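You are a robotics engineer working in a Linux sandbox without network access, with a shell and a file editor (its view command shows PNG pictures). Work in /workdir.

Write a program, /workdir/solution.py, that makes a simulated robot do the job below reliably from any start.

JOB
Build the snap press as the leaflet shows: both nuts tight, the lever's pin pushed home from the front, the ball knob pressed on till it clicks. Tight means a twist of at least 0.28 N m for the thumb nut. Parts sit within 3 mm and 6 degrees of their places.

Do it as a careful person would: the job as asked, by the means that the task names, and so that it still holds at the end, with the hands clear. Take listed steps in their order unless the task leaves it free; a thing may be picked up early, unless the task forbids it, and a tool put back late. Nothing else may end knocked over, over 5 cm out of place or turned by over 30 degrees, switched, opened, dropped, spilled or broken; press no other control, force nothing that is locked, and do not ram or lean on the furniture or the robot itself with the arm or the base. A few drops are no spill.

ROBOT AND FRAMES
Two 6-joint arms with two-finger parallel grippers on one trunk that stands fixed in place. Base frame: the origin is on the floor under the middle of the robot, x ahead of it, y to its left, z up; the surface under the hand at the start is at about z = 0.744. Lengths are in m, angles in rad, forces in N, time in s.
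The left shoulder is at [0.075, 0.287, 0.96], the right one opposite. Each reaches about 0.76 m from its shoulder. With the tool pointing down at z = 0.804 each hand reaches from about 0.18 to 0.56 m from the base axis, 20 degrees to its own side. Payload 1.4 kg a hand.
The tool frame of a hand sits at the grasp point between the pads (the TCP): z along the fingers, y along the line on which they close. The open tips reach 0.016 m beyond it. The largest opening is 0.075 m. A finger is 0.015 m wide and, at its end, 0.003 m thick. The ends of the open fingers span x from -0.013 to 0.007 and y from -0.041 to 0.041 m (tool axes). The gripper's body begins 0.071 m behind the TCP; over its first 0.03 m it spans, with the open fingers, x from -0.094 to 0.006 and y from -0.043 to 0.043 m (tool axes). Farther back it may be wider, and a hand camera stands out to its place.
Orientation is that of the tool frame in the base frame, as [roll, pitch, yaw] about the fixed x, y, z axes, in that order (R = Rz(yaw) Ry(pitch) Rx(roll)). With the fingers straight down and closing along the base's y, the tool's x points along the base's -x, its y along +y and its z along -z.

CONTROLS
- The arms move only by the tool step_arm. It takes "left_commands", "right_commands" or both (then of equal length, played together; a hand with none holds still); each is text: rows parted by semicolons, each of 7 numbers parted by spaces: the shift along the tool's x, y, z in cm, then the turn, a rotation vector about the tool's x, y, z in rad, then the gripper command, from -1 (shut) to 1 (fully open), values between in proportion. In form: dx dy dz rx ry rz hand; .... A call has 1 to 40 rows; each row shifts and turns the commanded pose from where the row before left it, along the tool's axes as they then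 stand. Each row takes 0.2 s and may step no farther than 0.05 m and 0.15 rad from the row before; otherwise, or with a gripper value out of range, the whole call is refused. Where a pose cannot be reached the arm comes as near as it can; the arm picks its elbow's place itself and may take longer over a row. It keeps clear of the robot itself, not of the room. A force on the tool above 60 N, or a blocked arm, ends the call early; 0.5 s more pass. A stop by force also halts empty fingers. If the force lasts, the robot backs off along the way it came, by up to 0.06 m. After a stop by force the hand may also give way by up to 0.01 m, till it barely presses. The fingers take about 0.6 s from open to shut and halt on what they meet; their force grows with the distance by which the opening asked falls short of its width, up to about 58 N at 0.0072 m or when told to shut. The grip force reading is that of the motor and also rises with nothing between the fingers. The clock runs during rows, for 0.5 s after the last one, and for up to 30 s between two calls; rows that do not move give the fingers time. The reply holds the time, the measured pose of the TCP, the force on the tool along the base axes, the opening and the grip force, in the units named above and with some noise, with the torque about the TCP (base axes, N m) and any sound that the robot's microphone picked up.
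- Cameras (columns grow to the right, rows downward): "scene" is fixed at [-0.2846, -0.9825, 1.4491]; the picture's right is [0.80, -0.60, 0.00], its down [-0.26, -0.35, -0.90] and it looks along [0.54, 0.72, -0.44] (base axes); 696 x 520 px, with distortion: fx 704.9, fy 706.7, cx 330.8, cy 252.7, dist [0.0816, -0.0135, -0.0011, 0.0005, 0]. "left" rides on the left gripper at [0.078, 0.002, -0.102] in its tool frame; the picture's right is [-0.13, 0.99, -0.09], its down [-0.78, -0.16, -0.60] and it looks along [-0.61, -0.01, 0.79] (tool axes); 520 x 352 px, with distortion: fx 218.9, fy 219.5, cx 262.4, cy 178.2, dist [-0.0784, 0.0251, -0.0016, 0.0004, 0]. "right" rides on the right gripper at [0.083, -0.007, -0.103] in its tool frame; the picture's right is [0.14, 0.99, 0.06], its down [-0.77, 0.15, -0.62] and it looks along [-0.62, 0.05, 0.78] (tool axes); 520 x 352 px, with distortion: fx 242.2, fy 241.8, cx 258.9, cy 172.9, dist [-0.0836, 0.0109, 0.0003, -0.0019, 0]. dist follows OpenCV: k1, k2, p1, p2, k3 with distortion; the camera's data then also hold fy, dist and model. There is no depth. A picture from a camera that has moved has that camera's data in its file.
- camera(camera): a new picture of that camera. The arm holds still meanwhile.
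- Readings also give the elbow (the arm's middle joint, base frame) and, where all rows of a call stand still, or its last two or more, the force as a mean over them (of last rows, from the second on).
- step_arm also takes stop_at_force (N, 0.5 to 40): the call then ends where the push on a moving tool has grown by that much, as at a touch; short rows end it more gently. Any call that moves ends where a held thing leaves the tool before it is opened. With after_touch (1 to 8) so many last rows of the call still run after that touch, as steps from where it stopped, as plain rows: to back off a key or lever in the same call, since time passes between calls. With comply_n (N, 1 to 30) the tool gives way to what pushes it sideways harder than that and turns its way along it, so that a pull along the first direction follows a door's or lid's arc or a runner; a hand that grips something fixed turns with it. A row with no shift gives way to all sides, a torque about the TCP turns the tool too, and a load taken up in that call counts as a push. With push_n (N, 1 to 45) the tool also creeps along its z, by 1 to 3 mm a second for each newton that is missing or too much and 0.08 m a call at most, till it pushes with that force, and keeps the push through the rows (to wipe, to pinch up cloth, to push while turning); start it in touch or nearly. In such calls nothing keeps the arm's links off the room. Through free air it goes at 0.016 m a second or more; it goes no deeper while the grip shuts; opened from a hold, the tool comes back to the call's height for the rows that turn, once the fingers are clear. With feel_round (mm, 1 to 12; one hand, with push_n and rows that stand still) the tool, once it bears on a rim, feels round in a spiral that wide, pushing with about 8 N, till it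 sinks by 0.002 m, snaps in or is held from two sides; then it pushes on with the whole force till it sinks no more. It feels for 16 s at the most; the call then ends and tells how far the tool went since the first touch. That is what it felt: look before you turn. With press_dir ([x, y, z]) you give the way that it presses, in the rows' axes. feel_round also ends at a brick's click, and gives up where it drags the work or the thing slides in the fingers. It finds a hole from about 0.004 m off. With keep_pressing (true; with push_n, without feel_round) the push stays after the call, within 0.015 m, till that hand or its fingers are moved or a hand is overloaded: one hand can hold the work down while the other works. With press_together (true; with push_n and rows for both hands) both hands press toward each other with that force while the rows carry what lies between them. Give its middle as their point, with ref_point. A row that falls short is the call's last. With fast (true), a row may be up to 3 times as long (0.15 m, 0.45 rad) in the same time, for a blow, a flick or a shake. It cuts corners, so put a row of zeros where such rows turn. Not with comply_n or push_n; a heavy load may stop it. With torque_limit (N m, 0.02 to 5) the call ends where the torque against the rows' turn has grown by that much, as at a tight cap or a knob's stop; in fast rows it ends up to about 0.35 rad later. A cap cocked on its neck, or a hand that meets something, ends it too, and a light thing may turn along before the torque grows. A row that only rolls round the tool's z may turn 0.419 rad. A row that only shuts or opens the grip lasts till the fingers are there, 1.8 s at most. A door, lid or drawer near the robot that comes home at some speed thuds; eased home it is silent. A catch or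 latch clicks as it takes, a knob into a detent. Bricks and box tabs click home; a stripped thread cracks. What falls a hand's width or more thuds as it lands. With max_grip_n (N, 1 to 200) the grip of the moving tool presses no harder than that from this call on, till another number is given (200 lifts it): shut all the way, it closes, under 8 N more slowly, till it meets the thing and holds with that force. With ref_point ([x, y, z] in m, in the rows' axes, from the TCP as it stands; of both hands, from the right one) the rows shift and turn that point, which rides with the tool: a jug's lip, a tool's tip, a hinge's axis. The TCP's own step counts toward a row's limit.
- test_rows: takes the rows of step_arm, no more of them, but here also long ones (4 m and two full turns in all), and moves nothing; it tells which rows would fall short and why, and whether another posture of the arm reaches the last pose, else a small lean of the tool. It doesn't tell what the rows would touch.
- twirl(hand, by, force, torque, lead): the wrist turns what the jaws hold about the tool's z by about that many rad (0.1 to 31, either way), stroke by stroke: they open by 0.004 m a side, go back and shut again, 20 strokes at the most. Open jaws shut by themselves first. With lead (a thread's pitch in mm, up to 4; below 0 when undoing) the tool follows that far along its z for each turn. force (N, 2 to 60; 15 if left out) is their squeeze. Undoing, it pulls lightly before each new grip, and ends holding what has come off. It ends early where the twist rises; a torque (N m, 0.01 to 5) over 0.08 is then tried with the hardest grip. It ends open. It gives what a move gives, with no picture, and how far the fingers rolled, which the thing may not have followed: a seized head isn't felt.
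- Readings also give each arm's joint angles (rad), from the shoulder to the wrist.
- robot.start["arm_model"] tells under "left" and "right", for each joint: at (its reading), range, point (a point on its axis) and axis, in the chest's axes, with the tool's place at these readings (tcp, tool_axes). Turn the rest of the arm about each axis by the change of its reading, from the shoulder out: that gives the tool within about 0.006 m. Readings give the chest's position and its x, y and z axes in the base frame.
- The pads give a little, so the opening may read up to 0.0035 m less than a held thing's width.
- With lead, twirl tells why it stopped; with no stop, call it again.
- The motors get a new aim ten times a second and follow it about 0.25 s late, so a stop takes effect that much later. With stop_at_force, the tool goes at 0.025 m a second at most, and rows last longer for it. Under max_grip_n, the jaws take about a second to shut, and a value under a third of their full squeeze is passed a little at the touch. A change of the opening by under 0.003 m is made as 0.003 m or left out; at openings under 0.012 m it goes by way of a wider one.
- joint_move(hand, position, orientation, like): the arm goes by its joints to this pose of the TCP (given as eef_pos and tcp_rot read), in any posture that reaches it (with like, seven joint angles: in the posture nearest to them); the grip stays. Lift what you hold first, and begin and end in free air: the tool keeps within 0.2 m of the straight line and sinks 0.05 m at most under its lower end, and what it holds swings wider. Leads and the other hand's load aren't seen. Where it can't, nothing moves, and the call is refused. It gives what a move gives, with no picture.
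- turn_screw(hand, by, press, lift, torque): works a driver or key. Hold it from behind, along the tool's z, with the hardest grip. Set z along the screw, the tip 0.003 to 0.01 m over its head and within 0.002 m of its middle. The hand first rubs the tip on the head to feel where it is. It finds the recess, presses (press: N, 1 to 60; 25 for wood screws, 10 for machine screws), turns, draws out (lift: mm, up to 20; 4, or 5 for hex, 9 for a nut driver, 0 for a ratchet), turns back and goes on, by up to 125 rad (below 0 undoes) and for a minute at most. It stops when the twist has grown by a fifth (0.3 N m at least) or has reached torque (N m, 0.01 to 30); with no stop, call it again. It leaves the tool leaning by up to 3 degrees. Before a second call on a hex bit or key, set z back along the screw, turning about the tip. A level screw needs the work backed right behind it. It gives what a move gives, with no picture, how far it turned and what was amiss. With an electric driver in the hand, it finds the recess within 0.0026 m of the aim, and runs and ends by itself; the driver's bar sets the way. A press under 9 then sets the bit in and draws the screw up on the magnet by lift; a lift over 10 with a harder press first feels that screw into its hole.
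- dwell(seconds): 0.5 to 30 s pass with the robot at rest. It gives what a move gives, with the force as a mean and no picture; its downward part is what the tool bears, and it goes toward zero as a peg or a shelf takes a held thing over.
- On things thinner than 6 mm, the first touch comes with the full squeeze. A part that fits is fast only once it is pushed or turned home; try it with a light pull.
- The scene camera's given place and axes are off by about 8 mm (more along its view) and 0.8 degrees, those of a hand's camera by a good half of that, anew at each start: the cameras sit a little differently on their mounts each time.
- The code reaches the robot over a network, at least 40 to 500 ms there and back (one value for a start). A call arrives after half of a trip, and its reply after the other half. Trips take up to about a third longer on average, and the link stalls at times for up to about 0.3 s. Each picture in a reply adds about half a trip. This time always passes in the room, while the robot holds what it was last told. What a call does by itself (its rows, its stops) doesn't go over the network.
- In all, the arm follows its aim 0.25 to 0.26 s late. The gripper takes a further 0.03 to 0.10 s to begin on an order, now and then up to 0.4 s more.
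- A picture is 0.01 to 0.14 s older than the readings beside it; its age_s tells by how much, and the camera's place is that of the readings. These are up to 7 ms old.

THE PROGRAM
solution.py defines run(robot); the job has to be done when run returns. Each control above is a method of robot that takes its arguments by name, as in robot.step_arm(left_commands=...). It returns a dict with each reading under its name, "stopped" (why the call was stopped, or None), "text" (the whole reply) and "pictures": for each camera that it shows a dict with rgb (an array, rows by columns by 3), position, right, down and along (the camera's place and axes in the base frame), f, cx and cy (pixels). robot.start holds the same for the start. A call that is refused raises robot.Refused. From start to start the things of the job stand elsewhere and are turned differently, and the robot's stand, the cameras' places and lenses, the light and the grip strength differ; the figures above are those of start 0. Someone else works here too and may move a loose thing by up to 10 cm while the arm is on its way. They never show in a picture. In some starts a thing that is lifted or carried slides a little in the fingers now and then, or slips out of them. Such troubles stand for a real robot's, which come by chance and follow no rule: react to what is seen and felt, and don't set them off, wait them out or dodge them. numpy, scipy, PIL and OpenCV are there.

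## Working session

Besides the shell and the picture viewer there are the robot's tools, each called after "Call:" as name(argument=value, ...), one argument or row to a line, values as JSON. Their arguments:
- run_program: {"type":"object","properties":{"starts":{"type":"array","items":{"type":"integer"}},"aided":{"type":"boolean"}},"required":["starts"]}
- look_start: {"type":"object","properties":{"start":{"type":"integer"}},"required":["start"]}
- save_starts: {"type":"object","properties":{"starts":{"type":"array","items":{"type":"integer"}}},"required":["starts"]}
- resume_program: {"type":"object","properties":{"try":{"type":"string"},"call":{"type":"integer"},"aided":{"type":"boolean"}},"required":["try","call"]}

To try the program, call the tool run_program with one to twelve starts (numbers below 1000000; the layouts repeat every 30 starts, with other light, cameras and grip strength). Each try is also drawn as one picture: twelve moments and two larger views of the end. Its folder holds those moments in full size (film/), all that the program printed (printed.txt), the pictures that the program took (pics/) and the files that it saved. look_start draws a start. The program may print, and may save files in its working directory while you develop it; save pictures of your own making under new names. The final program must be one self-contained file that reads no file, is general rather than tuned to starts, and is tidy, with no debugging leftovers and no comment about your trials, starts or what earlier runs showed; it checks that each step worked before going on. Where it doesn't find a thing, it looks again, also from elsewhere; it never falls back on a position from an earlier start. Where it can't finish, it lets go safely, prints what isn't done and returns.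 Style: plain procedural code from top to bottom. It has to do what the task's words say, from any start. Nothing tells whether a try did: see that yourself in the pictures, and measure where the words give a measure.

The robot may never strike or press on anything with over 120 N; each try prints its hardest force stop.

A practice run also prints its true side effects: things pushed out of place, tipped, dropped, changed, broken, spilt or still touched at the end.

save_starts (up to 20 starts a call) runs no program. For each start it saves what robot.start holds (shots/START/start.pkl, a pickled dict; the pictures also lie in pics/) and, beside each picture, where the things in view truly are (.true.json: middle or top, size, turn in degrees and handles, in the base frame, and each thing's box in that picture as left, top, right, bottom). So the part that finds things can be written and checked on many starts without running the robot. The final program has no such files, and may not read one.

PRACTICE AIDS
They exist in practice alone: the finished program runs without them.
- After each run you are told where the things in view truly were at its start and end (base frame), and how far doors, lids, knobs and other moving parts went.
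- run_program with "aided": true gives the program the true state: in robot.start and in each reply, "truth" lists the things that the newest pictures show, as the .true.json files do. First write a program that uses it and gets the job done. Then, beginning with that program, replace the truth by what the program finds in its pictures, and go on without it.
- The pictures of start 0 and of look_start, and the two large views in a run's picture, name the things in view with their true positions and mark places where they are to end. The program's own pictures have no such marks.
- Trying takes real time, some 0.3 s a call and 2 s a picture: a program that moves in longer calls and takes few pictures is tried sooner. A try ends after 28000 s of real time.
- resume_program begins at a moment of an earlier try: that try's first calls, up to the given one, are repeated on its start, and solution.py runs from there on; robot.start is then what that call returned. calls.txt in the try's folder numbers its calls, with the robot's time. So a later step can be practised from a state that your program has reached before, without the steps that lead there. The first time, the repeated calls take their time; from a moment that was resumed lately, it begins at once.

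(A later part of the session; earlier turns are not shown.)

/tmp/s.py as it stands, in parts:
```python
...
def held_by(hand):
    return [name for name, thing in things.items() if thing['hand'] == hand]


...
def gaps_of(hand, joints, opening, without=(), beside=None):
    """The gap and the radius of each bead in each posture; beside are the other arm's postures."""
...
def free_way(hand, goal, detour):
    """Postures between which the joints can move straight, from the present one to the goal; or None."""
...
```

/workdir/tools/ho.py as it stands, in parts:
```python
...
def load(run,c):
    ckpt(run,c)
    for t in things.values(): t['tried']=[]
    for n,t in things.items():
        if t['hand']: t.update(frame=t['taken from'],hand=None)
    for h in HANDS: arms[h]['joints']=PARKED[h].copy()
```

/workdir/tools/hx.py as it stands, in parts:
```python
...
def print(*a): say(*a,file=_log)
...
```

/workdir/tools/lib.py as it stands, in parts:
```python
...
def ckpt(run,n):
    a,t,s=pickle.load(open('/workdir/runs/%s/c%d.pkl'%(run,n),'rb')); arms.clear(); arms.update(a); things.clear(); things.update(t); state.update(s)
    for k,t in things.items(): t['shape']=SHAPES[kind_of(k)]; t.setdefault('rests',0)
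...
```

```bash
cd /workdir; grep -h 'stopped\|out of reach' runs/045_start82/log.txt | cut -c1-330 | head; echo; grep -h 'stopped' runs/048_start76/log.txt | cut -c1-700; echo; for d in runs/04[2-5]_*; do n=$(grep -c 'stopped in' $d/log.txt 2>/dev/null); [ "$n" != "0" ] && echo $d $n $(grep 'stopped in' $d/log.txt 2>/dev/null| cut -c1-75 | head -3); done 2>/dev/null | grep stopped; grep -n adrift src/*.py; grep -n "def take_readings" -A22 src/*.py
```

```text
   [558]  left hand out of reach, approached as far as the arm can: row 22 (row 22: the arm would meet the other arm; short by 0.02 m and 0.07 rad)
   [559]  left hand out of reach, approached as far as the arm can: row 12 (row 12: the arm would meet the other arm; short by 0.036 m and 0.087 rad)
   [560]  left hand out of reach, approached as far as the arm can: row 1 (row 1: the arm would meet the other arm; short by 0.012 m and 0.035 rad)
Trying again: the left arm was stopped
   [920] stopped in row 2 (right hand): the arm was blocked; the commanded pose is now the measured one stopped in row 2 (right hand): the arm was blocked; the commanded pose is now the measured one
   [1257]  right hand out of reach, approached as far as the arm can: row 3 (row 3: joint 4 at its end (1 is at the shoulder); short by 0.004 m and 0.017 rad)
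   [1272]  right hand out of reach, approached as far as the arm can: row 3 (row 3: the arm would meet the robot's body; short by 0.003 m and 0.0 rad)
   [1275]  right hand out of reach, approached as far as the arm can: row 1 (row 1: the arm would meet the robot's body; short by 0.009 m and 0.035 rad)
   [1276]  right hand out of reach, approached as far as the arm can: row 1 (row 1: the arm would meet the robot's body; short by 0.007 m and 0.035 rad)
   [1278]  right hand out of reach, approached as far as the arm can: row 1 (row 1: the arm would meet the robot's body; short by 0.017 m and 0.087 rad)

   [1054] stopped in row 2 (right hand): the arm was blocked; the commanded pose is now the measured one stopped in row 2 (right hand): the arm was blocked; the commanded pose is now the measured one

runs/043_start63 1 [673] stopped in row 8 (left hand): the held thing left the tool; the co
runs/043_start68 5 [465] stopped in row 5 (right hand): the held thing left the tool; the c [466] stopped in row 1 (right hand): the held thing left the tool; the c [813] stopped in row 13 (right hand): the held thing left the tool; the
runs/043_start72 3 [582] stopped in row 24 (left hand): the held thing left the tool; the c [812] stopped in row 9 (right hand): the held thing left the tool; the c [924] stopped in row 3 (right hand): the arm was blocked; the commanded
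runs/043_start73 1 [337] stopped in row 16 (left hand): the held thing left the tool; the c
runs/043_start75 2 [66] stopped in row 6 (left hand): the held thing left the tool; the com [283] stopped in row 5 (left hand): the held thing left the tool; the co
runs/045_start105 1 [540] stopped in row 22 (left hand): the held thing left the tool; the c
runs/045_start109 1 [156] stopped in row 17 (right hand): the held thing left the tool; the
runs/045_start77 2 [115] stopped in row 6 (left hand): the held thing left the tool; the co [978] stopped in row 4 (left hand): the held thing left the tool; the co
runs/045_start78 1 [528] stopped in row 23 (right hand): the held thing left the tool; the
runs/045_start80 1 [54] stopped in row 23 (left hand): the held thing left the tool; the co
runs/045_start81 1 [486] stopped in row 21 (left hand): the held thing left the tool; the c
runs/045_start82 1 [920] stopped in row 2 (right hand): the arm was blocked; the commanded
runs/045_start83 1 [590] stopped in row 15 (left hand): the held thing left the tool; the c
runs/045_start98 2 [55] stopped in row 4 (left hand): the held thing left the tool; the com [591] stopped in row 16 (left hand): the held thing left the tool; the c
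src/c_belief.py:20:                          opening=OPEN, bias=np.zeros(6), load=np.zeros(6), adrift=False)
src/f_motion.py:49:            arm.update(aim=arm['read'], adrift=True)
src/f_motion.py:63:    arm.update(aim=arm['read'], adrift=bool(reply['stopped']))
src/i_looking.py:17:            if arms[hand]['adrift']:
src/c_belief.py:41:def take_readings(reply):
src/c_belief.py-42-    state['readings'] = reply
src/c_belief.py-43-    for hand, arm in arms.items():
src/c_belief.py-44-        read = pose(reply[hand + '_eef_pos'], Rotation.from_euler('xyz', reply[hand + '_tcp_rot']).as_rotvec())
src/c_belief.py-45-        joints = joints_for(hand, read)
src/c_belief.py-46-        weight = weight_torques(hand, joints) - reply.setdefault(hand + '_strain', strain_of(hand, joints))
src/c_belief.py-47-        hanging = arm.get('joints', joints) + np.sign(weight) * (np.abs(weight) > 0.1) * 10
src/c_belief.py-48-        joints = reply.setdefault(hand + '_links', np.clip(hanging, joints - BACKLASH, joints + BACKLASH))
src/c_belief.py-49-        moved = np.abs(joints - arm.get('joints', joints))
src/c_belief.py-50-        arm.update(read=read, joints=joints, width=reply[hand + '_width'], squeeze=reply[hand + '_grip_force'],
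src/c_belief.py-51-                   force=np.array(reply.get(hand + '_mean force', reply[hand + '_ft_force'])),
src/c_belief.py-52-                   torque=np.array(reply[hand + '_ft_torque']))
src/c_belief.py-53-        sag = weight[:, None] * np.eye(4)[[0, 0, 1, 2, 3, 3]]
src/c_belief.py-54-        arm['to_joints'] = np.hstack([np.eye(6), sag, np.zeros((6, 6)), np.eye(6, 1), np.zeros((6, 12))])
src/c_belief.py-55-        arm['to_tool'] = np.hstack([np.zeros((6, 10)), lever_arm(read[:3, 3] - FOOT[hand]), np.eye(6, 13, 1)])
src/c_belief.py-56-        kept = np.exp(-np.maximum(np.r_[moved[0], [moved.sum() / 40] * 6] - 0.0002, 0) / 0.02)
src/c_belief.py-57-        slots, spread = arm['slots'][PLAY], state['spread']
src/c_belief.py-58-        arm['errors'] = np.r_[arm['errors'][:PLAY.start], arm['errors'][PLAY] * kept, arm['errors'][PLAY.stop:]]
src/c_belief.py-59-        spread[slots] *= kept[:, None]
src/c_belief.py-60-        spread[:, slots] *= kept
src/c_belief.py-61-        spread[slots, slots] += (1 - kept ** 2) * (ARM_DOUBT[PLAY] ** 2 + (REACH_DOUBT * max(STRETCHED + 0.9 - joints[2], 0)) ** 2)
src/c_belief.py-62-    correct(np.zeros(len(state['spread'])))
src/c_belief.py-63-
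```

```bash
cd /workdir; cat tools/driver.py; cat tools/resume.sh; cat src/g_clear.py | sed -n 60,119p
```

```text
import sys; sys.path.insert(0,'/workdir/tools')
from hx import *
def run(robot):
    begin(Rob(robot)); work(None,99)
#!/bin/bash
# resume.sh RUN CALL FROM TO : writes a dev solution.py that goes on from a checkpoint with STEPS[FROM:TO]
cat > /workdir/solution.py <<F
import sys; sys.path.insert(0,'/workdir/tools')
from hx import *
def run(robot):
    restore(robot,'$1',$2); work($3,$4)
F
            form, frame, size = things[name]['shape'], frame_of(name), things[name]['size'] * MM
            corners = apply(frame, np.transpose(grid(*zip(form['low'], form['high']))) * size)
            low, high = corners.min(0) - FAR, corners.max(0) + FAR
            near = (y + radii > low[1]) & (y - radii < high[1]) & (x + radii > low[0]) & (x - radii < high[0]) & (z - radii < high[2])
            if near.any():
                gaps[near] = np.minimum(gaps[near], distance_to(form['solids'], apply(inverse(frame), points[near]) / size) * size)
    return np.minimum(gaps - radii, FAR).reshape(centres.shape[:-1])


def gaps_of(hand, joints, opening, without=(), beside=None):
    """The gap and the radius of each bead in each posture; beside are the other arm's postures."""
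    centres, radii = arm_beads(hand, joints, opening, without)
    gaps, other = gaps_to_room(centres, radii, without), arms[OTHER[hand]]
    others, sizes = arm_beads(OTHER[hand], other['joints'][None] if beside is None else beside, other['width'], without)
    others, sizes = others.reshape(-1, 3), np.tile(sizes, len(others))
    near = ((centres > others.min(0) - 0.1) & (centres < others.max(0) + 0.1)).all(-1)
    apart = np.ones(gaps.shape)
    apart[near] = np.hstack([(cdist(part, others) - 1.3 * sizes).min(1) for part in np.array_split(centres[near], near.sum() // 5000 + 1)])
    return np.minimum(gaps, apart - 1.3 * radii), radii


def within_reach(joints):
    joints = np.clip(joints, LOWEST + 0.05, HIGHEST - 0.05)
    bend = np.maximum(STRETCHED + 0.4 - joints[..., 2:3], 0)
    return joints + bend * (0, -0.5, 1, -0.5, 0, 0)


def between(start, end, stride):
    count = int(np.max(np.abs(end - start) / stride)) + 1
    return start + np.outer(np.arange(1, count + 1) / count, end - start)


def through(stops, stride):
    return np.vstack([between(a, b, stride) for a, b in zip(stops, stops[1:])])


def free_way(hand, goal, detour):
    """Postures between which the joints can move straight, from the present one to the goal; or None."""
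    arm = arms[hand]
    ends = np.array([arm['joints'], goal])
    tools, opening = tool_at(hand, ends), max(arm['width'], arm['opening'])
    needed = np.minimum(gaps_of(hand, ends, opening)[0].min(1), 0.012) - 0.001
    best, lowest = None, np.inf
    for attempt in range(detour, 400):
        if attempt >= 30 and lowest < 1000:
            break
        daring = min(attempt / 60, 1)
        lifts = np.c_[RANDOM.normal(size=(2, 2)) * 0.06 * daring, RANDOM.uniform(0, 0.16, 2) * (attempt > 0)]
        stops = within_reach(joints_for(hand, pose(lifts) @ tools) + RANDOM.normal(size=(2, 6)) * (0, 0, 0, 0.3, 0.3, 0.3) * daring)
        stops = np.vstack([ends[0], stops, ends[1]]) if attempt else ends
        path = through(stops, STRIDE / 4)
        gaps = gaps_of(hand, path, opening)[0].min(1)
        from_ends = (np.abs(path[:, None] - ends) / STRIDE).max(2)
        lack = (np.minimum((needed + 0.004 * from_ends).min(1), 0.011) - gaps).max()
        cost = len(path) + 12 * ((1 - gaps / FAR) ** 2).sum() + (lack > 0) * 1000 * (1 + lack / MM)
        if cost < lowest and lack < 0.005:
            best, lowest = stops, cost
    return best
```

```bash
cd /workdir; cat tools/hx.py; ls runs/048_start76 | head; cat src/i_looking.py | sed -n 1,75p
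```

```text
"""dev harness: counts calls, saves annotated pictures and checkpoints"""
import os; os.environ['OMP_NUM_THREADS']='1'
import lib
from lib import *
_log=open('log.txt','w',1); say=print
def print(*a): say(*a,file=_log)
lib.print=print
class Rob:
    def __init__(s,r,n=0): s.r=r; s.n=n; s.start=r.start; s.Refused=r.Refused; s.truth={}; s.last=None
    def __getattr__(s,k):
        f=getattr(s.r,k)
        def g(**a):
            o=f(**a); s.n+=1; s.last=o
            for t in o.get('truth') or []: s.truth[t['name']]=t
            if k!='camera':
                ex=[l for l in o['text'].split('\n') if l and 'joints allow' not in l and not l.startswith(('time','left_','right_','chest','stops so far','head pan'))]
                if ex or o['stopped']: print('   [%d]'%s.n,o['stopped'] or '',' | '.join(ex)[:300])
            return o
        return g
_look=lib.look
QUIET=[0]
def look(hand,names=None):
    s=_look(hand,names); n=state['robot'].n
    pickle.dump(dict(hand=hand,picture=state['robot'].last['pictures'][hand],readings=state['readings'],arms=arms,spread=np.float32(state['spread']),things={k:{a:b for a,b in t.items() if a!='shape'} for k,t in things.items()},seen=s['seen']),open('s%04d.pkl'%n,'wb'))
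    if things: cv2.imwrite('a%04d%s.jpg'%(n,hand[0]),draw(s,2),[1,88])
    if not QUIET[0]: print('   look',n,hand[0],' '.join('%s%.0f%s'%(k[:2],v*100,'!'*int(s['jolted'][k])) for k,v in s['seen'].items()))
    return s
lib.look=look
def save(tag=''):
    n=state['robot'].n; print('CHECKPOINT',n,tag,'t=%.0f'%state['readings']['time'])
    pickle.dump((arms,{k:{a:b for a,b in t.items() if a!='shape'} for k,t in things.items()},{k:v for k,v in state.items() if k not in('robot','shots')}),open('c%d.pkl'%n,'wb'))
def restore(robot,run,n):
    a,t,s=pickle.load(open('/workdir/runs/%s/c%d.pkl'%(run,n),'rb')); arms.clear(); arms.update(a); things.clear(); things.update(t); state.update(s,robot=Rob(robot,n))
    for k,t in things.items(): t['shape']=SHAPES[kind_of(k)]
    [(t.setdefault('fast',False),t.setdefault('rests',0)) for t in things.values()]; [x.setdefault('adrift',True) for x in arms.values()]; things['base']['built']=True
    old=[arms[h]['read'] for h in HANDS]
    if 'left_eef_pos' in robot.start: take_readings(robot.start)
    print('restored; differs',[np.round(length(o[:3,3]-arms[h]['read'][:3,3])*1000,1) for o,h in zip(old,HANDS)])
TN={'die table':'die table','fence':'edge fence','guide bar':'guide bar','head':'press head','lever':'press lever','knob':'ball knob','rack':'pin rack','peg board':'peg board','parts board':'parts board','spring':'return spring','nut':'thumb nut','lower die':'lower die','pin':'pivot pin','ram':'ram'}
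def rel(name):
    """pose of a thing against its seat, mm and degrees"""
    d=difference(inverse(seat_of(name))@frame_of(name),pose()); return np.r_[d[:3]*1000,d[3:]/DEG].round(2)
lib.rel=rel; lib.save=save
def work(first,last):
    t0=time.time()
    try:
        if first is None: survey()
        for k,step in list(enumerate(STEPS))[first:last]:
            save('%d %s'%(k,step[-1])); carry_out(*step)
        if last>=len(STEPS): say('BUILT'); print('BUILT'); stand_clear('right'); stand_clear('left')
    except Trouble as e: say(e); print('STOPPED',e); save('stop'); stand_clear('right'); stand_clear('left')
    except Exception:
        import traceback; say(traceback.format_exc()[-300:]); print('CRASH',traceback.format_exc())
    save('end'); say(round(time.time()-t0))
a0778l.jpg
a0780l.jpg
a0784l.jpg
a0788l.jpg
a0791l.jpg
a0792r.jpg
a0797l.jpg
a0798r.jpg
a0807l.jpg
a0808r.jpg
# ---------------------------------------------------------------- looking

ROUGH = ('leaflet', 'parts board', 'other board')
FAINT = ('spring', 'nut')
VIEWS = {'left': ((-0.07, 0.17, 0), (-0.05, 0.31, 0), (0.04, 0.33, 20)), 'right': ((-0.05, -0.22, 0), (0.04, -0.31, 20), (-0.03, -0.42, 8))}
SCANS = np.array([[(-0.1, 0.02, 0), (-0.1, 0.22, 0), (0.07, 0.2, 0), (0.13, 0.37, 0), (-0.05, 0.39, 0)],
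                  [(-0.1, -0.13, 0), (-0.1, -0.33, 0), (0.08, -0.22, 0), (0.13, -0.4, 0), (-0.05, -0.47, 0)]])


def arrive(hand, joints):
    """Takes an arm to a posture if a free way leads there, by a detour if it is stopped."""
    for detour in (False, True, True):
        stops = free_way(hand, joints, detour)
        if stops is None:
            return False
        if follow(hand, through(stops, STRIDE)) or np.abs(arms[hand]['joints'] - joints).max() < 0.07:
            if arms[hand]['adrift']:
                reset_aim(hand)
            return True
    raise Trouble('the %s arm was stopped' % hand)


def go(hand, joints):
    if not arrive(hand, joints):
        raise Trouble('the %s arm finds no free way' % hand)


def park(hand):
    if np.abs(arms[hand]['joints'] - rest_posture(hand)).max() > 0.1:
        go(hand, PARKED[hand])


def look(hand, names=None):
    """Takes a picture and fits things to it."""
    shot = develop(hand, state['robot'].camera(camera=hand)['pictures'][hand])
    if not held_by(hand):
        fit_fingers(shot)
    refit([shot], names)
    return shot


def refit(shots, names=None):
    now = state['readings']
    for shot in shots:
        take_readings(shot['readings'])
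        shot['grippers'] = gripper_solids('left') + gripper_solids('right')
        shot['camera'] = camera_frame(shot['hand'])
        for name in sorted(present() if names is None else names, key=lambda name: not is_anchor(shot, name)):
            if kind_of(name) not in ROUGH and shot['seen'].get(name, 0) <= 0.4:
                if (fit_thing(shot, name) or 1) <= 0.4 and is_anchor(shot, name):
                    slots = arms[shot['hand']]['slots'][PLAY]
                    state['spread'][slots, slots] += np.square([0.003] + [0.002] * 3 + [0.008] * 3)
                    fit_thing(shot, name)
    take_readings(now)


def face(hand, points, nearest, unlike=(), without=(), beside=None, steepness=-1):
    """Tries to take a camera to where it sees the points well, and from another side than the cameras in unlike."""
    arm, centre, count = arms[hand], points.mean(0), 2500
    tools = pointing(*RANDOM.uniform((-110, -10, -60), (110, 70, 60), (count, 3)).T)
    distances = nearest + RANDOM.uniform(0, 0.4, count) ** 2
    rays = unit(RANDOM.uniform((-0.7, -0.52, 1), (0.7, -0.22, 1), (count, 3))) * distances[:, None]
    tools = pose(centre) @ tools @ pose(-apply(arm['mount'], rays))
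    joints, eyes = joints_wanted(hand, tools), (tools @ arm['mount'])[:, :3, 3]
    merit = (room_to_move(joints) > 0.08) / distances / (6 + length(joints - arm['joints']))
    merit *= ramp(unit(eyes - centre)[:, 2], steepness - 0.45, steepness)
    for camera in unlike:
        merit *= length(np.cross(unit(eyes - centre), unit(camera[:3, 3] - centre)))
    merit[merit > 0] *= ramp(gaps_of(hand, joints[merit > 0], arm['opening'], beside=beside)[0].min(1), 0.018, 0.03)
    best = np.argsort(-merit)[:40]
    bodies = all_bodies(without) + gripper_solids(OTHER[hand])
    merit = merit[best] * [0.1 + np.mean(depth_behind(eyes[k], points, bodies, 2) < 0.003) for k in best]
    return any(merit[k] > 0 and arrive(hand, joints[best[k]]) for k in best_apart(merit, joints[best], 3))
```

```bash
cd /workdir/tools; python - <<'E'
from lib import *
import glob,re
def biases(run,lo,hi):
    out=[]
    for f in sorted(glob.glob('/workdir/runs/%s/s[0-9]*.pkl'%run)):
        n=int(f[-8:-4])
        if lo<=n<=hi:
            a=pickle.load(open(f,'rb'))['arms']; out.append((n,a))
    return out
for run,c in (('048_start76',1054),('045_start82',920),('043_start72',924)):
    b=biases(run,c-20,c+330)
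    print(run)
    for n,a in b[:4]+b[8::max(len(b)//6,1)]:
        print(' ',n,(a['left']['bias']*1000).round(),(a['right']['bias']*1000).round(), ((a['left']['aim']-a['left']['read'])[:3,3]*1000).round(1), (a['left']['read'][:3,3]*1000).round(1))
# held thing left the tool: other arm's bias before/after
for run in glob.glob('/workdir/runs/045_start*'):
    run=run.split('/')[-1]
    for m in re.finditer(r'\[(\d+)\] stopped in row \d+ \((\w+) hand\): the held',open('/workdir/runs/%s/log.txt'%run).read()):
        c=int(m[1]); o=OTHER[m[2]]; b=biases(run,c-25,c+25)
        be=[x for x in b if x[0]<c][-1][1][o]; af=[x for x in b if x[0]>c][0][1][o]
        print(run,c,o,((be['aim']-be['read'])[:3,3]*1000).round(1),((af['read']-be['read'])[:3,3]*1000).round(1))
E
```

```text
048_start76
  1041 [-1. -3. -6. -2. -5. -1.] [ -3. -14.   4.  -5.   1.  -4.] [  1.3 -15.3   5.1] [447.9  53.4 902.1]
  1042 [-1. -3. -6. -2. -5. -1.] [ -3. -14.   4.  -5.   1.  -4.] [  1.3 -15.3   5.1] [447.9  53.4 902.1]
  1056 [-1. -3. -6. -2. -5. -1.] [ -3. -14.   4.  -5.   1.  -4.] [  1.2 -16.4   5.3] [448.   54.5 901.9]
  1057 [-1. -3. -6. -2. -5. -1.] [ -3. -14.   4.  -5.   1.  -4.] [  1.2 -16.4   5.3] [448.   54.5 901.9]
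  1075 [-2. -3. -6. -6. -9.  2.] [ -3. -10.  -2.  -6.   3.  -7.] [ 4.4 -4.6 -2.6] [ 317.5  264.2 1044.5]
  1123 [-12.  -3. -15. -16. -14.   3.] [-2. -6. -5. -1.  1. -4.] [ -4.  -20.2   8.7] [ 328.8 -121.8  771.7]
  1175 [-20.  18. -20. -20. -20. -11.] [ 0. -6. -3. -2. -0. -4.] [  5.5 -15.7   0.4] [449.4 154.2 904.1]
  1242 [-20.  20. -20. -18. -20. -11.] [ 1. -2. -2. -1.  1. -1.] [  2.3 -16.7  -4.6] [458.5 171.1 892.1]
  1300 [-20.  20. -20.  -1. -20.   9.] [ 1. -2. -2. -1.  1. -1.] [  4.5 -19.7  -0.9] [458.6 157.8 898.7]
  1352 [-20.  20. -17.  -1. -20.  11.] [-3. -3. -4. -1.  4. -3.] [  1.8 -17.1  -3.8] [443.9 170.1 893.8]
045_start82
  922 [ -5. -20.  -1.   6.  -3.  -3.] [ 1. -4. -6. -5.  9.  4.] [ -0.6 -16.   10.6] [408.6  -3.9 895.1]
  923 [ -5. -20.  -1.   6.  -3.  -3.] [ 1. -4. -6. -5.  9.  4.] [ -0.6 -16.   10.6] [408.6  -3.9 895.1]
  927 [ -5. -20.  -1.   6.  -3.  -3.] [ 2. -2. -7. -3. 11.  4.] [ -0.7 -16.   10.7] [408.7  -3.9 895. ]
  931 [ -7. -20.   0.   4.  -5.  -4.] [ 2. -2. -7. -3. 11.  4.] [ -0.  -14.1  17.4] [404.6  35.8 917.5]
  949 [-19.  -2. -14. -10.  -8.   3.] [ 2. -2. -7. -3. 13.  3.] [  0.3 -18.    1.5] [406.5 136.7 894.6]
  1038 [-20.   3.  -3. -20. -20. -20.] [ 2. -2. -7. -3. 13.  3.] [  0.1 -14.    3.6] [403.3 141.2 884.8]
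  1129 [-20.   3. -11. -20. -20.  -9.] [  4.   2. -11.   7.  15.  -0.] [  3.2 -15.5  12.6] [416.8 116.4 896.3]
  1177 [-20.  -0. -10. -20. -20.  -9.] [  4.   2. -11.   7.  15.  -0.] [  2.9 -13.   12. ] [418.2 118.5 924.4]
  1208 [-19.  -9. -14. -20. -18.   2.] [  5.   2. -12.  11.  16.  -0.] [ -9.8 -15.3   6.7] [413.7  71.9 884.7]
  1241 [-18. -10.  -8. -20. -20.   2.] [ 7. -7. -5. 15. 20.  3.] [  1.  -14.6  -2.2] [432.1 225.3 886.8]
043_start72
  910 [ 1.  7.  3. -9. -9.  1.] [ 1. -6. -8. -2. -2.  2.] [ 4.5 -4.1  1.8] [436.6 171.5 902.5]
  911 [ 1.  7.  3. -9. -9.  1.] [ 1. -6. -8. -2. -2.  2.] [ 4.5 -4.1  1.8] [436.6 171.5 902.5]
  926 [ 1.  7.  3. -9. -9.  1.] [ 1. -6. -8. -2. -2.  2.] [ 4.9 -4.3  2.2] [436.2 171.7 902.1]
  927 [ 1.  7.  3. -9. -9.  1.] [ 1. -6. -8. -2. -2.  2.] [ 4.9 -4.3  2.2] [436.2 171.7 902.1]
  944 [  1.  -2.  -7. -16.  -7.  -0.] [  1.  -6. -11.   2.   2.   2.] [ 4.5 -9.1  4.1] [300.3 -89.6 770.8]
  962 [ -4.   2. -12. -16. -11.  -3.] [  4.  -6. -11.   6.   6.   2.] [ 7.  -5.   4.8] [431.4 270.6 899.5]
  988 [ -8.   9. -13. -13. -20.  -7.] [  4.  -6. -11.   6.   6.   2.] [ 8.1 -4.3 -0.9] [435.1 242.  898.6]
  994 [ -8.   9. -13. -13. -20.  -7.] [  4.  -6. -11.   6.   6.   2.] [10.3 -3.8 -0.7] [436.1 241.7 898.6]
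  1002 [ -7.   9. -11. -13. -20.  -6.] [  4.  -6. -11.   6.   6.   2.] [ 4.  -0.9  4.1] [430.6 265.3 925.7]Traceback (most recent call last):
  File "<stdin>", line 20, in <module>
IndexError: list index out of range
```

```bash
cd /workdir/tools; python - <<'E'
from lib import *
import glob,re
def biases(run,lo,hi):
    out=[]
    for f in sorted(glob.glob('/workdir/runs/%s/s[0-9]*.pkl'%run)):
        n=int(f[-8:-4])
        if lo<=n<=hi:
            a=pickle.load(open(f,'rb'))['arms']; out.append((n,a))
    return out
for run in glob.glob('/workdir/runs/045_start*'):
    run=run.split('/')[-1]
    for m in re.finditer(r'\[(\d+)\] stopped in row \d+ \((\w+) hand\): the held',open('/workdir/runs/%s/log.txt'%run).read()):
        c=int(m[1]); o=OTHER[m[2]]; b=biases(run,c-25,c+25)
        try: be=[x for x in b if x[0]<c][-1][1][o]; af=[x for x in b if x[0]>c][0][1][o]
        except IndexError: continue
        print(run,c,o,((be['aim']-be['read'])[:3,3]*1000).round(1),((af['read']-be['read'])[:3,3]*1000).round(1))
E
df -h /workdir | tail -1
```

```text
045_start109 156 left [-2.3 -2.1  1.2] [ 0.1  0.5 -0.1]
045_start77 115 right [-3.   0.7  1.2] [ 0.1 -0.2 -0.1]
045_start77 978 right [-5.3  1.5  4.6] [  45.8  115.1 -206.7]
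045_start98 55 right [-2.3 -0.3 -0.2] [ 0.2 -0.2 -0.1]
045_start80 54 right [-1.3  0.3  4.2] [ 0.1  0.2 -0.1]
/dev/vda        252G   20G   62G  25% /
```

```bash
cd /workdir/tools; python - <<'E'
import glob,re,numpy as np
num=r'\[([^\]]*)\]'
for f in sorted(glob.glob('/workdir/runs/04[0-8]_start*/log.txt')):
    L=open(f).read().split('\n'); out=[]
    for i,l in enumerate(L):
        if l.startswith('   pressed'):
            rows=[]; j=i-1
            while j>0 and (L[j].startswith('   look') ): j-=1
            while j>0 and L[j].startswith(('       [','   [')):
                v=re.findall(num,L[j])
                if len(v)==5: rows.append((-float(v[1].split()[2]),float(v[2].split()[2])))
                j-=1
            rows=rows[::-1][:-1]
            if rows:
                z=np.array(rows); k=np.argmax(z[:,1]<z[:,1].min()+0.9)
                out.append('%.0fN/%.1f→%s'%(z[k,0],z[:,1].min(),l.split('[')[1].split()[2]))
        if 'heard: snap' in l:
            v=re.findall(num,L[i+1])
            if len(v)==5: out.append('SNAP %s'%v[1].split()[2])
        if l.startswith('DONE pin'): out.append('done %s'%l.split('[')[1].split()[2])
    if out: print(f.split('/')[-2],' '.join(out))
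E
```

```text
040_start35 7N/0.6→0.3 done 0.1 SNAP -22.
040_start39 7N/0.3→1.1 4N/0.1→2.4 done 1.4 SNAP -25.
040_start43 22N/-0.2→1. 4N/-0.1→0.6 done 0.1 SNAP -22.
040_start44 19N/-2.4→-0.7 done 0.3 SNAP -10.
040_start45 10N/0.3→0.2 done 0.5 SNAP -13.
040_start46 28N/-0.0→0.3 4N/0.6→1.4 4N/0.7→1.4 done -0.7 SNAP -28.
040_start50 25N/-4.1→0.1 done 0.4 SNAP -10.
040_start53 done 1.4 SNAP -13.
041_start30 10N/-1.8→-1.1 done 0.1 SNAP -16.
041_start37 10N/0.8→0.9 7N/-0.1→1. done 1.3 SNAP -25.
041_start40 25N/-2.4→0.2 done 0.6 SNAP -25.
041_start48 16N/-0.2→0.7 34N/-3.3→0.1 done 1.3 SNAP -10.
041_start49 16N/-2.0→0.8 34N/-2.4→0.2 7N/-2.2→0.6 7N/-1.0→0.9 7N/-1.5→0.4 7N/-2.1→0.7 7N/-2.9→-0. done 0.5
041_start52 10N/-1.9→-0.9 done 0.5 SNAP -13.
041_start54 7N/-0.6→0.5 done -0.1 SNAP -28.
041_start56 done 0.5 SNAP -4.
041_start57 16N/-0.5→-0. done 0.9 SNAP -22.
041_start58 25N/1.3→1.7 7N/1.3→2.5 done 1.8 SNAP -28.
041_start64 7N/-1.7→0.9 7N/0.4→0. done -2.8 SNAP -28.
041_start66 19N/-0.9→0.1 done 0.3 SNAP -25.
043_start63 13N/0.8→0.2 done 0.3 SNAP -22.
043_start65 13N/-0.7→-0. done 1.2 SNAP -13.
043_start67 10N/0.0→0.2 done 1.1 SNAP -13.
043_start68 13N/4.0→4. 7N/2.8→137.7 19N/-3.1→-0.2 done -0.8 SNAP -28.
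043_start69 7N/0.2→0.8 7N/-0.4→0.8 done 1. SNAP -25.
043_start71 10N/-0.5→1. 7N/-0.2→0. done 1.4 SNAP -19.
043_start72 7N/0.5→0.6 7N/-0.6→1.2 done 0.4 SNAP -13.
043_start74 19N/-1.9→-0.4 done -0.6 SNAP -25.
044_start74 22N/-3.2→-0.9 done 0.8 SNAP -22.
045_start100 22N/-0.7→0.4 done -0.3 SNAP -22.
045_start103 done 1.6
045_start105 16N/-0.3→0.2 done 0.4 SNAP -25.
045_start109 13N/-1.5→0.8 7N/-1.2→0.6 done 0.8 SNAP -22.
045_start76 done -0.4 SNAP -13.
045_start77 10N/0.3→1.1 7N/0.4→1. done 1.6 SNAP -19.
045_start78 7N/-1.3→0.7 31N/-0.5→0.9 done 0.4 SNAP -25.
045_start80 25N/-3.0→0.2 done -0.5 SNAP -25.
045_start81 7N/-0.8→-0.7 done -0.2 SNAP -22.
045_start82 13N/0.6→0.3 done -4.6 SNAP -25.
045_start83 16N/-1.0→0.1 done 0. SNAP -22.
045_start98 28N/15.5→17.6 16N/-1.2→0.5 40N/-6.9→-4.8 done -0.2 SNAP -10.
048_start76 7N/-0.8→0.8 7N/-2.2→6.1 10N/-0.3→1.9 7N/0.8→2.3 done -0.9 SNAP -16.
```

```bash
cd /workdir; sed -n 75,260p src/i_looking.py; sed -n 1,58p src/g_clear.py
```

```text
def free_hands(spot):
    return sorted((hand for hand in HANDS if not held_by(hand)), key=lambda hand: length(spot - FOOT[hand]))


def look_at(name, points, distance, shots, steepness):
    """Adds a picture of where a part may be, from another side than the last ones."""
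    for hand in free_hands(points[0]):
        park(OTHER[hand])
        arms[hand]['opening'] = OPEN
        if face(hand, points, distance, [shot['camera'] for shot in shots[-2:]], [name], steepness=steepness):
            shots.append(look(hand, [other for other in present() if other != name]))
            return True
    return False


def look_from(hand, x, y, pitch):
    """A view from high up, given from the middle of the base."""
    place = np.maximum(frame_of('base')[:2, 3] + (x, y), (0.25, -1))
    heading = np.arctan2(*(place - FOOT[hand][:2])[::-1]) / DEG
    go(hand, within_reach(joints_for(hand, shift(*place, table_height() + 0.2) @ pointing(heading / 3, pitch))))
    return look(hand)


def meet_base(hand):
    """Looks for the base from the start, then from further places."""
    side, shots = np.sign(FOOT[hand][1]), []
    arms[hand]['opening'] = OPEN
    for x, y in ((0.31, 0.11), (0.36, 0.1), (0.33, 0.17), (0.27, 0.1), (0.38, 0.13)):
        goal = joints_for(hand, shift(x, 0.03 + side * y, 0.98) @ pointing(-side * 15, 12))
        follow(hand, between(arms[hand]['joints'], goal, STRIDE))
        shots.append(look(hand, []))
        if len(shots) > 1 and find_base(hand, shots[-2:]):
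            refit(shots)
            return shots
    raise Trouble('the base is not to be seen')


def home_of(name):
    """Where to search for a part that stands in the rack or on the peg board."""
    board, height = ('peg board', 24) if kind_of(name) in ('spring', 'nut') else ('rack', 36)
    middle = frame_of(board)[:2, 3] - frame_of('base')[:2, 3]
    half = np.abs(frame_of(board)[:2, 1]) * (SHAPES[board]['high'][1] - 22) * MM + 0.005
    return dict(low=middle - half, high=middle + half, height=height, yaws=[0])


def find_all(left, right):
    """Finds every thing in the pictures of the left and the right hand."""
    refit(left + right)
    find('leaflet 1', left + right, (0.06, -0.12), (0.18, 0.06), yaws=(-6, -2, 2, 6))
    find('leaflet 2', left + right, (0, -0.76), (0.2, -0.62), yaws=(-6, -2, 2, 6))
    for name in ('spring 1', 'spring 2'):
        find(name, right, (-0.14, -0.45), (0.06, -0.1), height=24, yaws=[0])
    middle = (frame_of('spring 1') + frame_of('spring 2'))[:2, 3] / 2 - frame_of('base')[:2, 3]
    find('peg board', right, middle - (0.02, 0.05), middle + (0.02, 0.05))
    find('rack', right, (-0.02, -0.4), (0.15, -0.15))
    for name in ('nut 1', 'nut 2', 'lower die', 'ram', 'pin'):
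        find(name, right, **home_of(name))
    find('parts board', left, (-0.15, 0.12), (0.1, 0.42), yaws=range(-45, 46, 9))
    find('other board', right, (-0.18, -0.65), (0.08, -0.38))
    refit(left + right)
    for name in ('head', 'guide bar', 'lever', 'die table'):
        find(name, left, (-0.2, -0.1 * (name == 'head')), (0.3, 0.5))
        confirm(name, left)
    for name in ('fence', 'knob'):
        find(name, right, (-0.2, -0.55), (0.3, 0))
        confirm(name, right)
    find('parts board', left, (-0.15, 0.12), (0.1, 0.42), yaws=range(-45, 46, 9))


def survey():
    left, right = meet_base('left'), meet_base('right')
    left += [look_from('left', *view) for view in VIEWS['left']]
    right += [look_from('right', *view) for view in VIEWS['right']]
    find_all(left, right)


def stands_free(name):
    points = apply(frame_of(name), things[name]['shape']['inside'] * things[name]['size'] * MM)
    return np.mean(gaps_to_room(points, 0, [name, 'parts board']) > 0) > 0.6


def shares_of(name, shots):
    """Fits a thing anew to the pictures that have it in view; gives the share of its edges that fit in each."""
    for shot in shots:
        shot['seen'].pop(name, None)
    refit(shots, [name])
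    return [shot['seen'][name] for shot in shots if name in shot['seen']]


def thin_end_evidence(shot, frame):
    """How much a picture speaks for the lever's thin end being where this frame of the lever puts it."""
    form, size = things['lever']['shape'], things['lever']['size']
    edges = visible_edges(shot, form['edges'][form['edges'][:, 1] > 112], frame, size, all_bodies(['lever']) + [(form['solids'], frame, size)])
    if len(edges) < 12:
        return 0
    share = fit_edges(shot, edges, inverse(shot['camera']) @ frame, size, np.diag(doubt_of(1, 1, 0, 0) ** 2))[3]
    return (share - 0.4) * np.sqrt(len(edges))


def turn_if_reversed(name, shots):
    """Takes the lever to lie end for end from now on, if the pictures clearly speak for that; tells whether they do."""
    if name != 'lever':
        return False
    ends = np.arange(98, 153, 3)
    ways = [pose(), *scaled(shift(y=ends) @ turn(EZ, 180), things[name]['size'])]
    margins = np.r_[0, np.where(ends == 101, 2, 2.1 * np.sqrt(len(shots)))]
    best = np.argmax([sum(thin_end_evidence(shot, frame_of(name) @ way) for shot in shots) for way in ways] - margins)
    if best:
        print('reversed', ends[best - 1])
        things[name]['frame'] = things[name]['frame'] @ ways[best]
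        loosen(name, doubt_of(2, 1, 1, 1))
        shares_of(name, shots)
    return best > 0


def sightings(shot, points, bodies):
    """The pixels of points, and whether they are in plain view past the bodies and the grippers."""
    eye, seen_as = shot['camera'][:3, 3], apply(inverse(shot['camera']), points)
    pixels = seen_as[:, :2] / np.maximum(seen_as[:, 2:], 0.03) * shot['f'] + CANVAS / 2
    hidden = np.maximum(depth_behind(eye, points, bodies, 1), depth_behind(eye, points, shot['grippers'], 3)) > 0
    return pixels, ~hidden & (seen_as[:, 2] > 0.03) & (sample(shot['valid'], pixels[None], cv2.INTER_NEAREST)[0] > 0)


def shows_brass(shot):
    """Whether a picture has the colour of the pin's head where that is believed to be."""
    points = np.vstack([radius * spokes(0, EZ) + height * EZ for radius in (0.002, 0.005) for height in (0.004, 0.01)])
    pixels, shown = sightings(shot, apply(frame_of('pin'), points), all_bodies(['pin']))
    return sample(shot['colours']['yellow'], pixels[None])[0] @ shown > 0.12 * (shown.sum() + 4)


def confirm(name, shots, least=0.44):
    """Whether the pictures show a thing where it is believed to be; if not, it counts as lost."""
    shares = shares_of(name, shots)
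    if turn_if_reversed(name, shots):
        shares = shares_of(name, shots)
    fits = shares and max(shares) + np.mean(shares) >= 2 * least and (name != 'pin' or any(map(shows_brass, shots)))
    things[name]['lost'] = not (fits and (is_engaged(name) or stands_free(name)))
    print('confirm', name, np.round(shares, 2), rel(name).round(1))
    return not things[name]['lost']


def find_in_seat(name, shots, expected=True):
    """Looks whether a part is in its seat or on the way down to it."""
    support, place, mouths = SEATS[name]
    places = place @ shift(z=np.arange(-1, mouths[0], 0.5))
    things[name]['lost'] = True
    for shot in shots:
        prepare_search(shot, things[name]['shape']['colour'])
    merit = likeness(kind_of(name), shots, placed(support, places), things[name]['size'], 1.3, 300)
    believe_on(name, support, places[merit.argmax()], np.abs(in_axes_of(place).T @ doubt_of(0.5, 1.5, 2, 1)))
    return confirm(name, shots, 0.3 if expected and kind_of(name) in FAINT else 0.42)


def find_near(name, shots, spot, reach):
    """Keeps the best of several searches round a spot, if a picture from a new side bears it out."""
    middle, found = spot[:2] - frame_of('base')[:2, 3], []
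    searches = [dict(low=middle - half, high=middle + half, tumbled=k > 1) for k, half in enumerate([reach] * 5 + [0.02])]
    for options in searches + [home_of(name)] * (kind_of(name) in ON_PEGS):
        merit = find(name, shots[-7:], **options) * (0.9 if options.get('tumbled') else 1)
        found.append((merit * stands_free(name), snapshot()))
    merit, saved = max(found, key=lambda entry: entry[0])
    recall(saved)
    things[name]['lost'] = merit < 0.07
    print('find_near', name, np.round([entry[0] for entry in found], 2), frame_of(name)[:3, 3], frame_of(name)[2, :3])
    if name in present() and confirm(name, shots) and look_at(name, thing_beads(name, frame_of(name))[0], 0.16, shots, 0.8):
        confirm(name, shots[-1:])
    return name in present()


def seek(name):
    """Finds a part that is not where it was thought to be: from nearby, else all over the table."""
    spot, shots = np.r_[frame_of(name)[:2, 3], table_height() + 0.03], []
    at_seat = length((frame_of(name) - seat_of(name))[:2, 3]) < 0.04 and things[SEATS[name][0]]['built']
    for distance in (0.18, 0.22, 0.3, 0.34):
        look_at(name, (seat_of(name)[:3, 3] if at_seat else spot)[None], distance, shots, 0.6 if at_seat else 0.85)
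        if len(shots) > 1 and (at_seat and find_in_seat(name, shots, things[name]['fast']) or find_near(name, shots, spot, 0.65 * distance)):
            return
    for spots in sorted(apply(frame_of('base'), SCANS), key=lambda spots: length(spots.mean(0) - spot)):
        for point in spots + RANDOM.normal(size=spots.shape) * (0.02, 0.02, 0):
            look_at(name, point[None], 0.26, shots, 0.85)
        if find_near(name, shots, spots.mean(0) + 0.05 * EX, np.array([0.25, 0.33])):
            return
    things[name]['frame'] = pose(spot)


# ---------------------------------------------------------------- keeping clear
# The arm is a set of beads (x, y, z, radius), each in the frame of its link.


def beads(radius, xs, ys, zs):
    return np.transpose(grid(xs, ys, zs, radius)) * MM


FINGER_BEADS = np.vstack([beads(radius, np.linspace(far, near, count), 0.85 * radius, z) for z, far, near, radius, count in (
    (14, -4, 4, 2, 3), (10, -8, 4.5, 2.3, 3), (5, -12, 4, 2.8, 4), (-1, -16, 3.5, 3.3, 4), (-8, -21, 3, 4, 4),
    (-17, -26, 2, 5.5, 4), (-29, -32, 1, 8, 3), (-45, -40, -1, 12, 3), (-64, -82, -3, 13, 4))])
PALM_BEADS = np.vstack([beads(24, (-76, -44, -12), (-27, 0, 27), -84), beads(34, -44, 0, (-120, -150, -180))])
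WRIST_BEADS = np.vstack([beads(44, 0, 0, 0), beads(36, (30, 74), 0, 40), beads(36, 74, 0, 64)])
FOREARM_BEADS = np.vstack([beads(55, 0, 0, 0), beads(40, np.linspace(40, 200, 5), 0, 60)])
TRUNK = [solid for piece in (box((-200, 160), (-460, 460), (780, 895)), *[rod(66, (-70, 60), at / MM) for at in FOOT.values()])
         for solid in piece[0]]
TABLE_FRONT, WALL_BEHIND, WALL_LEFT = -0.19, 0.3, 0.487
FAR = 0.04
PARKED = {hand: joints_for(hand, shift(0.32, FOOT[hand][1] - 0.04, 1.035) @ pointing(-10, 8)) for hand in HANDS}


def gripper_beads(hand, opening):
    """Centres in the tool's frame for each opening, and radii."""
    camera = apply(arms[hand]['mount'], -0.012 * EZ[None])[0]
    stalk = np.c_[np.linspace((-0.01, 0, -0.125), camera, 5), (0.012, 0.012, 0.012, 0.012, 0.021)]
    every = np.vstack([FINGER_BEADS, FINGER_BEADS * (1, -1, 1, 1), PALM_BEADS, stalk])
    side = np.repeat((0.5, -0.5, 0), (len(FINGER_BEADS), len(FINGER_BEADS), len(PALM_BEADS) + len(stalk)))
    return every[:, :3] + np.outer(opening, side)[..., None] * EY, every[:, 3]


def thing_beads(name, frames):
    rim = things[name]['shape']['rim'] * things[name]['size'] * MM
    return apply(frames, rim[:, :3]), rim[:, 3]


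def held_by(hand):
    return [name for name, thing in things.items() if thing['hand'] == hand]


def arm_beads(hand, joints, opening, without=()):
    frames = joint_frames(hand, joints + arms[hand]['to_joints'] @ arms[hand]['errors'])
    forearm, wrist, tool = [nudged(frames[k], foot_error(hand, frames[k])) for k in (2, 3, 6)]
    centres, radii = gripper_beads(hand, opening)
    groups = [(apply(tool, centres), radii), (apply(wrist, WRIST_BEADS[:, :3]), WRIST_BEADS[:, 3]),
              (apply(forearm, FOREARM_BEADS[:, :3]), FOREARM_BEADS[:, 3])]
    groups += [thing_beads(name, tool @ things[name]['frame']) for name in held_by(hand) if name not in without]
    return np.concatenate([group[0] for group in groups], 1), np.hstack([group[1] for group in groups])


def gaps_to_room(centres, radii, without=(), floor=True):
    """How far beads are from the table, the walls, the trunk and the things."""
    points, radii = centres.reshape(-1, 3), np.broadcast_to(radii, centres.shape[:-1]).ravel()
    x, y, z = apply(inverse(frame_of('base')), points).T
    gaps = np.minimum(z if floor else 1, np.minimum(WALL_BEHIND - x, WALL_LEFT - y))
    x, y, z = points.T.copy()
    near = x < 0.2 + radii
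    gaps[near] = np.minimum(gaps[near], distance_to(TRUNK, points[near] / MM) * MM)
    for name in present():
```

```bash
cd /workdir; grep -n TABLE_FRONT src/*.py | cut -c1-200; grep -h 'find_near' runs/048_start76/log.txt | cut -c1-170; grep -n "def find(" -A48 src/e_search.py
```

```text
src/g_clear.py:17:TABLE_FRONT, WALL_BEHIND, WALL_LEFT = -0.19, 0.3, 0.487
src/h_grasps.py:163:        room = np.minimum(gaps_to_room(centres, radii, [name], floor=False), apply(inverse(frame_of('base')), centres)[..., 0] - TABLE_FRONT).min(1)
find_near pin [0.03 0.   0.06 0.   0.   0.07 0.08] [ 0.503 -0.232  0.779] [0. 0. 1.]
find_near pin [0.22 0.23 0.17 0.21 0.22 0.18 0.  ] [ 0.161 -0.135  0.751] [ 0.     0.997 -0.082]
find_near pin [0.27 0.26 0.22 0.24 0.2  0.2  0.02] [ 0.128 -0.133  0.749] [ 0.     0.997 -0.083]
find_near pin [0.17 0.17 0.16 0.16 0.16 0.16 0.03] [ 0.336 -0.011  0.752] [0.    0.997 0.077]
find_near pin [0.17 0.18 0.16 0.17 0.16 0.04 0.03] [ 0.337 -0.01   0.752] [0.    0.981 0.196]
105:def find(name, shots, low, high, **options):
106-    """Sets a thing at its best match in a rectangle, given from the middle of the base; gives the likeness."""
107-    base, kind = things['base'], kind_of(name)
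108-    if name in things:
109-        things[name]['lost'] = True
110-    for shot in shots:
111-        prepare_search(shot, SHAPES[kind]['colour'])
112-    middle = base['frame'][:2, 3]
113-    _, roll, _, growth = RESTS[kind][1]
114-    frame, size, merit = search(kind, shots, middle + low, middle + high, table_height(), 0.98 if growth else base['size'], **options)
115-    slopes = slopes_of('base', frame[:3, 3])
116-    slopes[6] *= not growth
117-    doubt = doubt_of(2, 0.3, 1, 0) if 'height' in options else doubt_of(3, 2 * (roll > 0), 0.4 * roll, 2, growth / 2)
118-    believe(name, frame, size, slopes, doubt_of(3, 3, 5, 5) if options.get('tumbled') else doubt)
119-    return merit
120-
121-
122-def find_base(hand, shots):
123-    """Finds the base while the arm's errors are still unknown, and takes their first measure from it."""
124-    found = []
125-    for shot in shots:
126-        shot['depth'], shot['new lines'], shot['new colour'] = np.float32(shot['clear']), shot['lines'], shot['colours']['green']
127-        found.append(search('base', [shot], (0.3, -0.2), (0.62, 0.32), 0.74, 0.97, yaws=(-9, -3, 3, 9)) + (shot,))
128-    frame, size, merit, shot = max(found, key=lambda entry: entry[2])
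129-    if merit < 0.07:
130-        return False
131-    seen_as = inverse(shot['camera']) @ frame
132-    if 'base' not in things:
133-        believe('base', shift(*frame[:2, 3], 0.74), size, np.zeros((7, len(state['spread']))), doubt_of(50, 8, 0, 6, 0.03))
134-    now = state['readings']
135-    take_readings(shot['readings'])
136-    frame = camera_frame(hand) @ scaled(seen_as, things['base']['size'] / size / MM)
137-    slopes = slopes_of('base') - camera_slopes(hand, frame[:3, 3])
138-    slopes[:3] -= np.outer(frame[:3, 3] - camera_frame(hand)[:3, 3], slopes[6])
139-    fuse(slopes[:6], difference(frame, frame_of('base')), doubt_of(3, 3, 1.5, 1.5)[:6])
140-    found = (fit_thing(shot, 'base') or 0) > 0.4
141-    take_readings(now)
142-    return found
143-
144-
```

```bash
cd /workdir; grep -v '^       \[' runs/045_start82/log.txt | awk '/look/{l=$2;next}{print l,$0}' | cut -c1-150 | awk '$1>=1230' | uniq -c | tail -32; cd tools; python - <<'E'
from lib import *
import glob
f=sorted(glob.glob('/workdir/runs/045_start82/c*.pkl'),key=lambda f:int(f.split('/c')[-1][:-4]) if f.split('/c')[-1][:-4].isdigit() else 0)[-1]; print(f)
import inspect; print(inspect.getsource(ckpt))
E
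```

```text
      1 1262    swing 13.0
      1 1265    swing 12.2
      1 1268    swing 12.0
      1 1271    swing 11.8
      1 1271    [1272]  right hand out of reach, approached as far as the arm can: row 3 (row 3: the arm would meet the robot's body; short by 0.003 m and 0.0
      1 1274    swing 11.7
      1 1274    [1275]  right hand out of reach, approached as far as the arm can: row 1 (row 1: the arm would meet the robot's body; short by 0.009 m and 0.0
      1 1274    [1276]  right hand out of reach, approached as far as the arm can: row 1 (row 1: the arm would meet the robot's body; short by 0.007 m and 0.0
      1 1274    [1278]  right hand out of reach, approached as far as the arm can: row 1 (row 1: the arm would meet the robot's body; short by 0.017 m and 0.0
      1 1280 confirm knob [0.57] [ 0.1 -0.1 -0.6 -0.4 -3.1 -0.2]
      1 1280 pick knob left 0.3 skew 0
      1 1280 Trying again: the right arm finds no free way
      1 1280 pick knob left 0.3 skew 0
      1 1280 Trying again: the right arm finds no free way
      1 1280 pick knob left 0.3 skew 0
      1 1280 Trying again: the right arm finds no free way
      1 1280 pick knob left 0.3 skew 0
      1 1280 Trying again: the right arm finds no free way
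      1 1280 pick knob left 0.3 skew 0
      1 1280 Trying again: the right arm finds no free way
      1 1280 pick knob left 0.3 skew 0
      1 1280 Trying again: the right arm finds no free way
      1 1280 pick knob left 0.3 skew 0
      1 1280 Trying again: the right arm finds no free way
      1 1280 pick knob left 0.3 skew 0
      1 1280 Trying again: the right arm finds no free way
      1 1280 pick knob left 0.3 skew 0
      1 1280 Trying again: the right arm finds no free way
      1 1280 STOPPED the knob cannot be fitted
      1 1280 CHECKPOINT 1280 stop t=2187
      3 1280 The right hand is not clear yet: the right arm finds no free way
      1 1280 CHECKPOINT 1281 end t=2220
/workdir/runs/045_start82/c1281.pkl
def ckpt(run,n):
    a,t,s=pickle.load(open('/workdir/runs/%s/c%d.pkl'%(run,n),'rb')); arms.clear(); arms.update(a); things.clear(); things.update(t); state.update(s)
    for k,t in things.items(): t['shape']=SHAPES[kind_of(k)]; t.setdefault('rests',0)
```

```bash
cd /workdir/tools; python - <<'E'
from lib import *
ckpt('045_start82',1281)
for h in HANDS:
    a=arms[h]; print(h,a['joints'].round(2),a['tool'][:3,3].round(3),held_by(h))
    g,r=gaps_of(h,np.array([a['joints'],PARKED[h]]),a['width']); print((g.min(1)*1000).round(1),g.argmin(1))
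t=time.time(); print(free_way('right',PARKED['right'],False),time.time()-t)
t=time.time(); print(free_way('left',PARKED['left'],False),time.time()-t)
print(LOWEST,HIGHEST)
E
grep -n "def rest_posture" -A8 ../src/*.py; grep -n "def room_to_move" -A8 ../src/*.py
```

```text
left [-0.18  0.04 -0.04  1.43  0.01 -0.  ] [0.307 0.264 1.043] []
[40. 40.] [0 0]
right [ 1.14  1.09  0.31 -1.53 -0.85 -1.76] [0.404 0.094 0.868] []
[-2.6 40. ] [89  0]
[[ 1.138  1.093  0.315 -1.525 -0.851 -1.759]
 [ 1.134  0.812  0.223 -1.068 -0.517 -1.827]
 [-0.247  0.3   -0.931  1.285 -0.306 -0.134]
 [-0.154  0.027 -0.007  1.412 -0.003  0.02 ]] 0.20069384574890137
[[-0.176  0.036 -0.042  1.434  0.015 -0.004]
 [-0.154  0.027 -0.007  1.412 -0.003  0.02 ]] 0.12848544120788574
[-2.5   -1.535 -1.535 -1.535 -1.535 -2.059] [2.5   2.059 1.483 1.535 1.535 2.059]
../src/h_grasps.py:76:def rest_posture(hand):
../src/h_grasps.py-77-    return arms[hand]['joints'] if any(map(is_engaged, held_by(hand))) else PARKED[hand]
../src/h_grasps.py-78-
../src/h_grasps.py-79-
../src/h_grasps.py-80-def postures_meanwhile(hand, name):
../src/h_grasps.py-81-    """Where an arm is while the other brings a part to its seat: at rest, or at the hinge with its other part."""
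../src/h_grasps.py-82-    for held in set(held_by(hand)) - {name}:
../src/h_grasps.py-83-        return joints_wanted(hand, over_seat(held, np.outer((0, 0.03), EZ)))
../src/h_grasps.py-84-    if name == 'lever' and hand == HINGE_HANDS['pin']:
../src/a_geometry.py:140:def room_to_move(joints):
../src/a_geometry.py-141-    """The angle left before a joint meets its stop or the elbow is all but stretched."""
../src/a_geometry.py-142-    stops = np.minimum(joints - LOWEST, HIGHEST - joints).min(-1)
../src/a_geometry.py-143-    return np.minimum(stops, (joints[..., 2] - STRETCHED - 0.3) / 2)
../src/a_geometry.py-144-
../src/a_geometry.py-145-
../src/a_geometry.py-146-def jacobian(hand, joints):
../src/a_geometry.py-147-    frames = np.array(joint_frames(hand, joints))
../src/a_geometry.py-148-    axes = np.einsum('kij,kj->ki', frames[:6, :3, :3], AXES)
```

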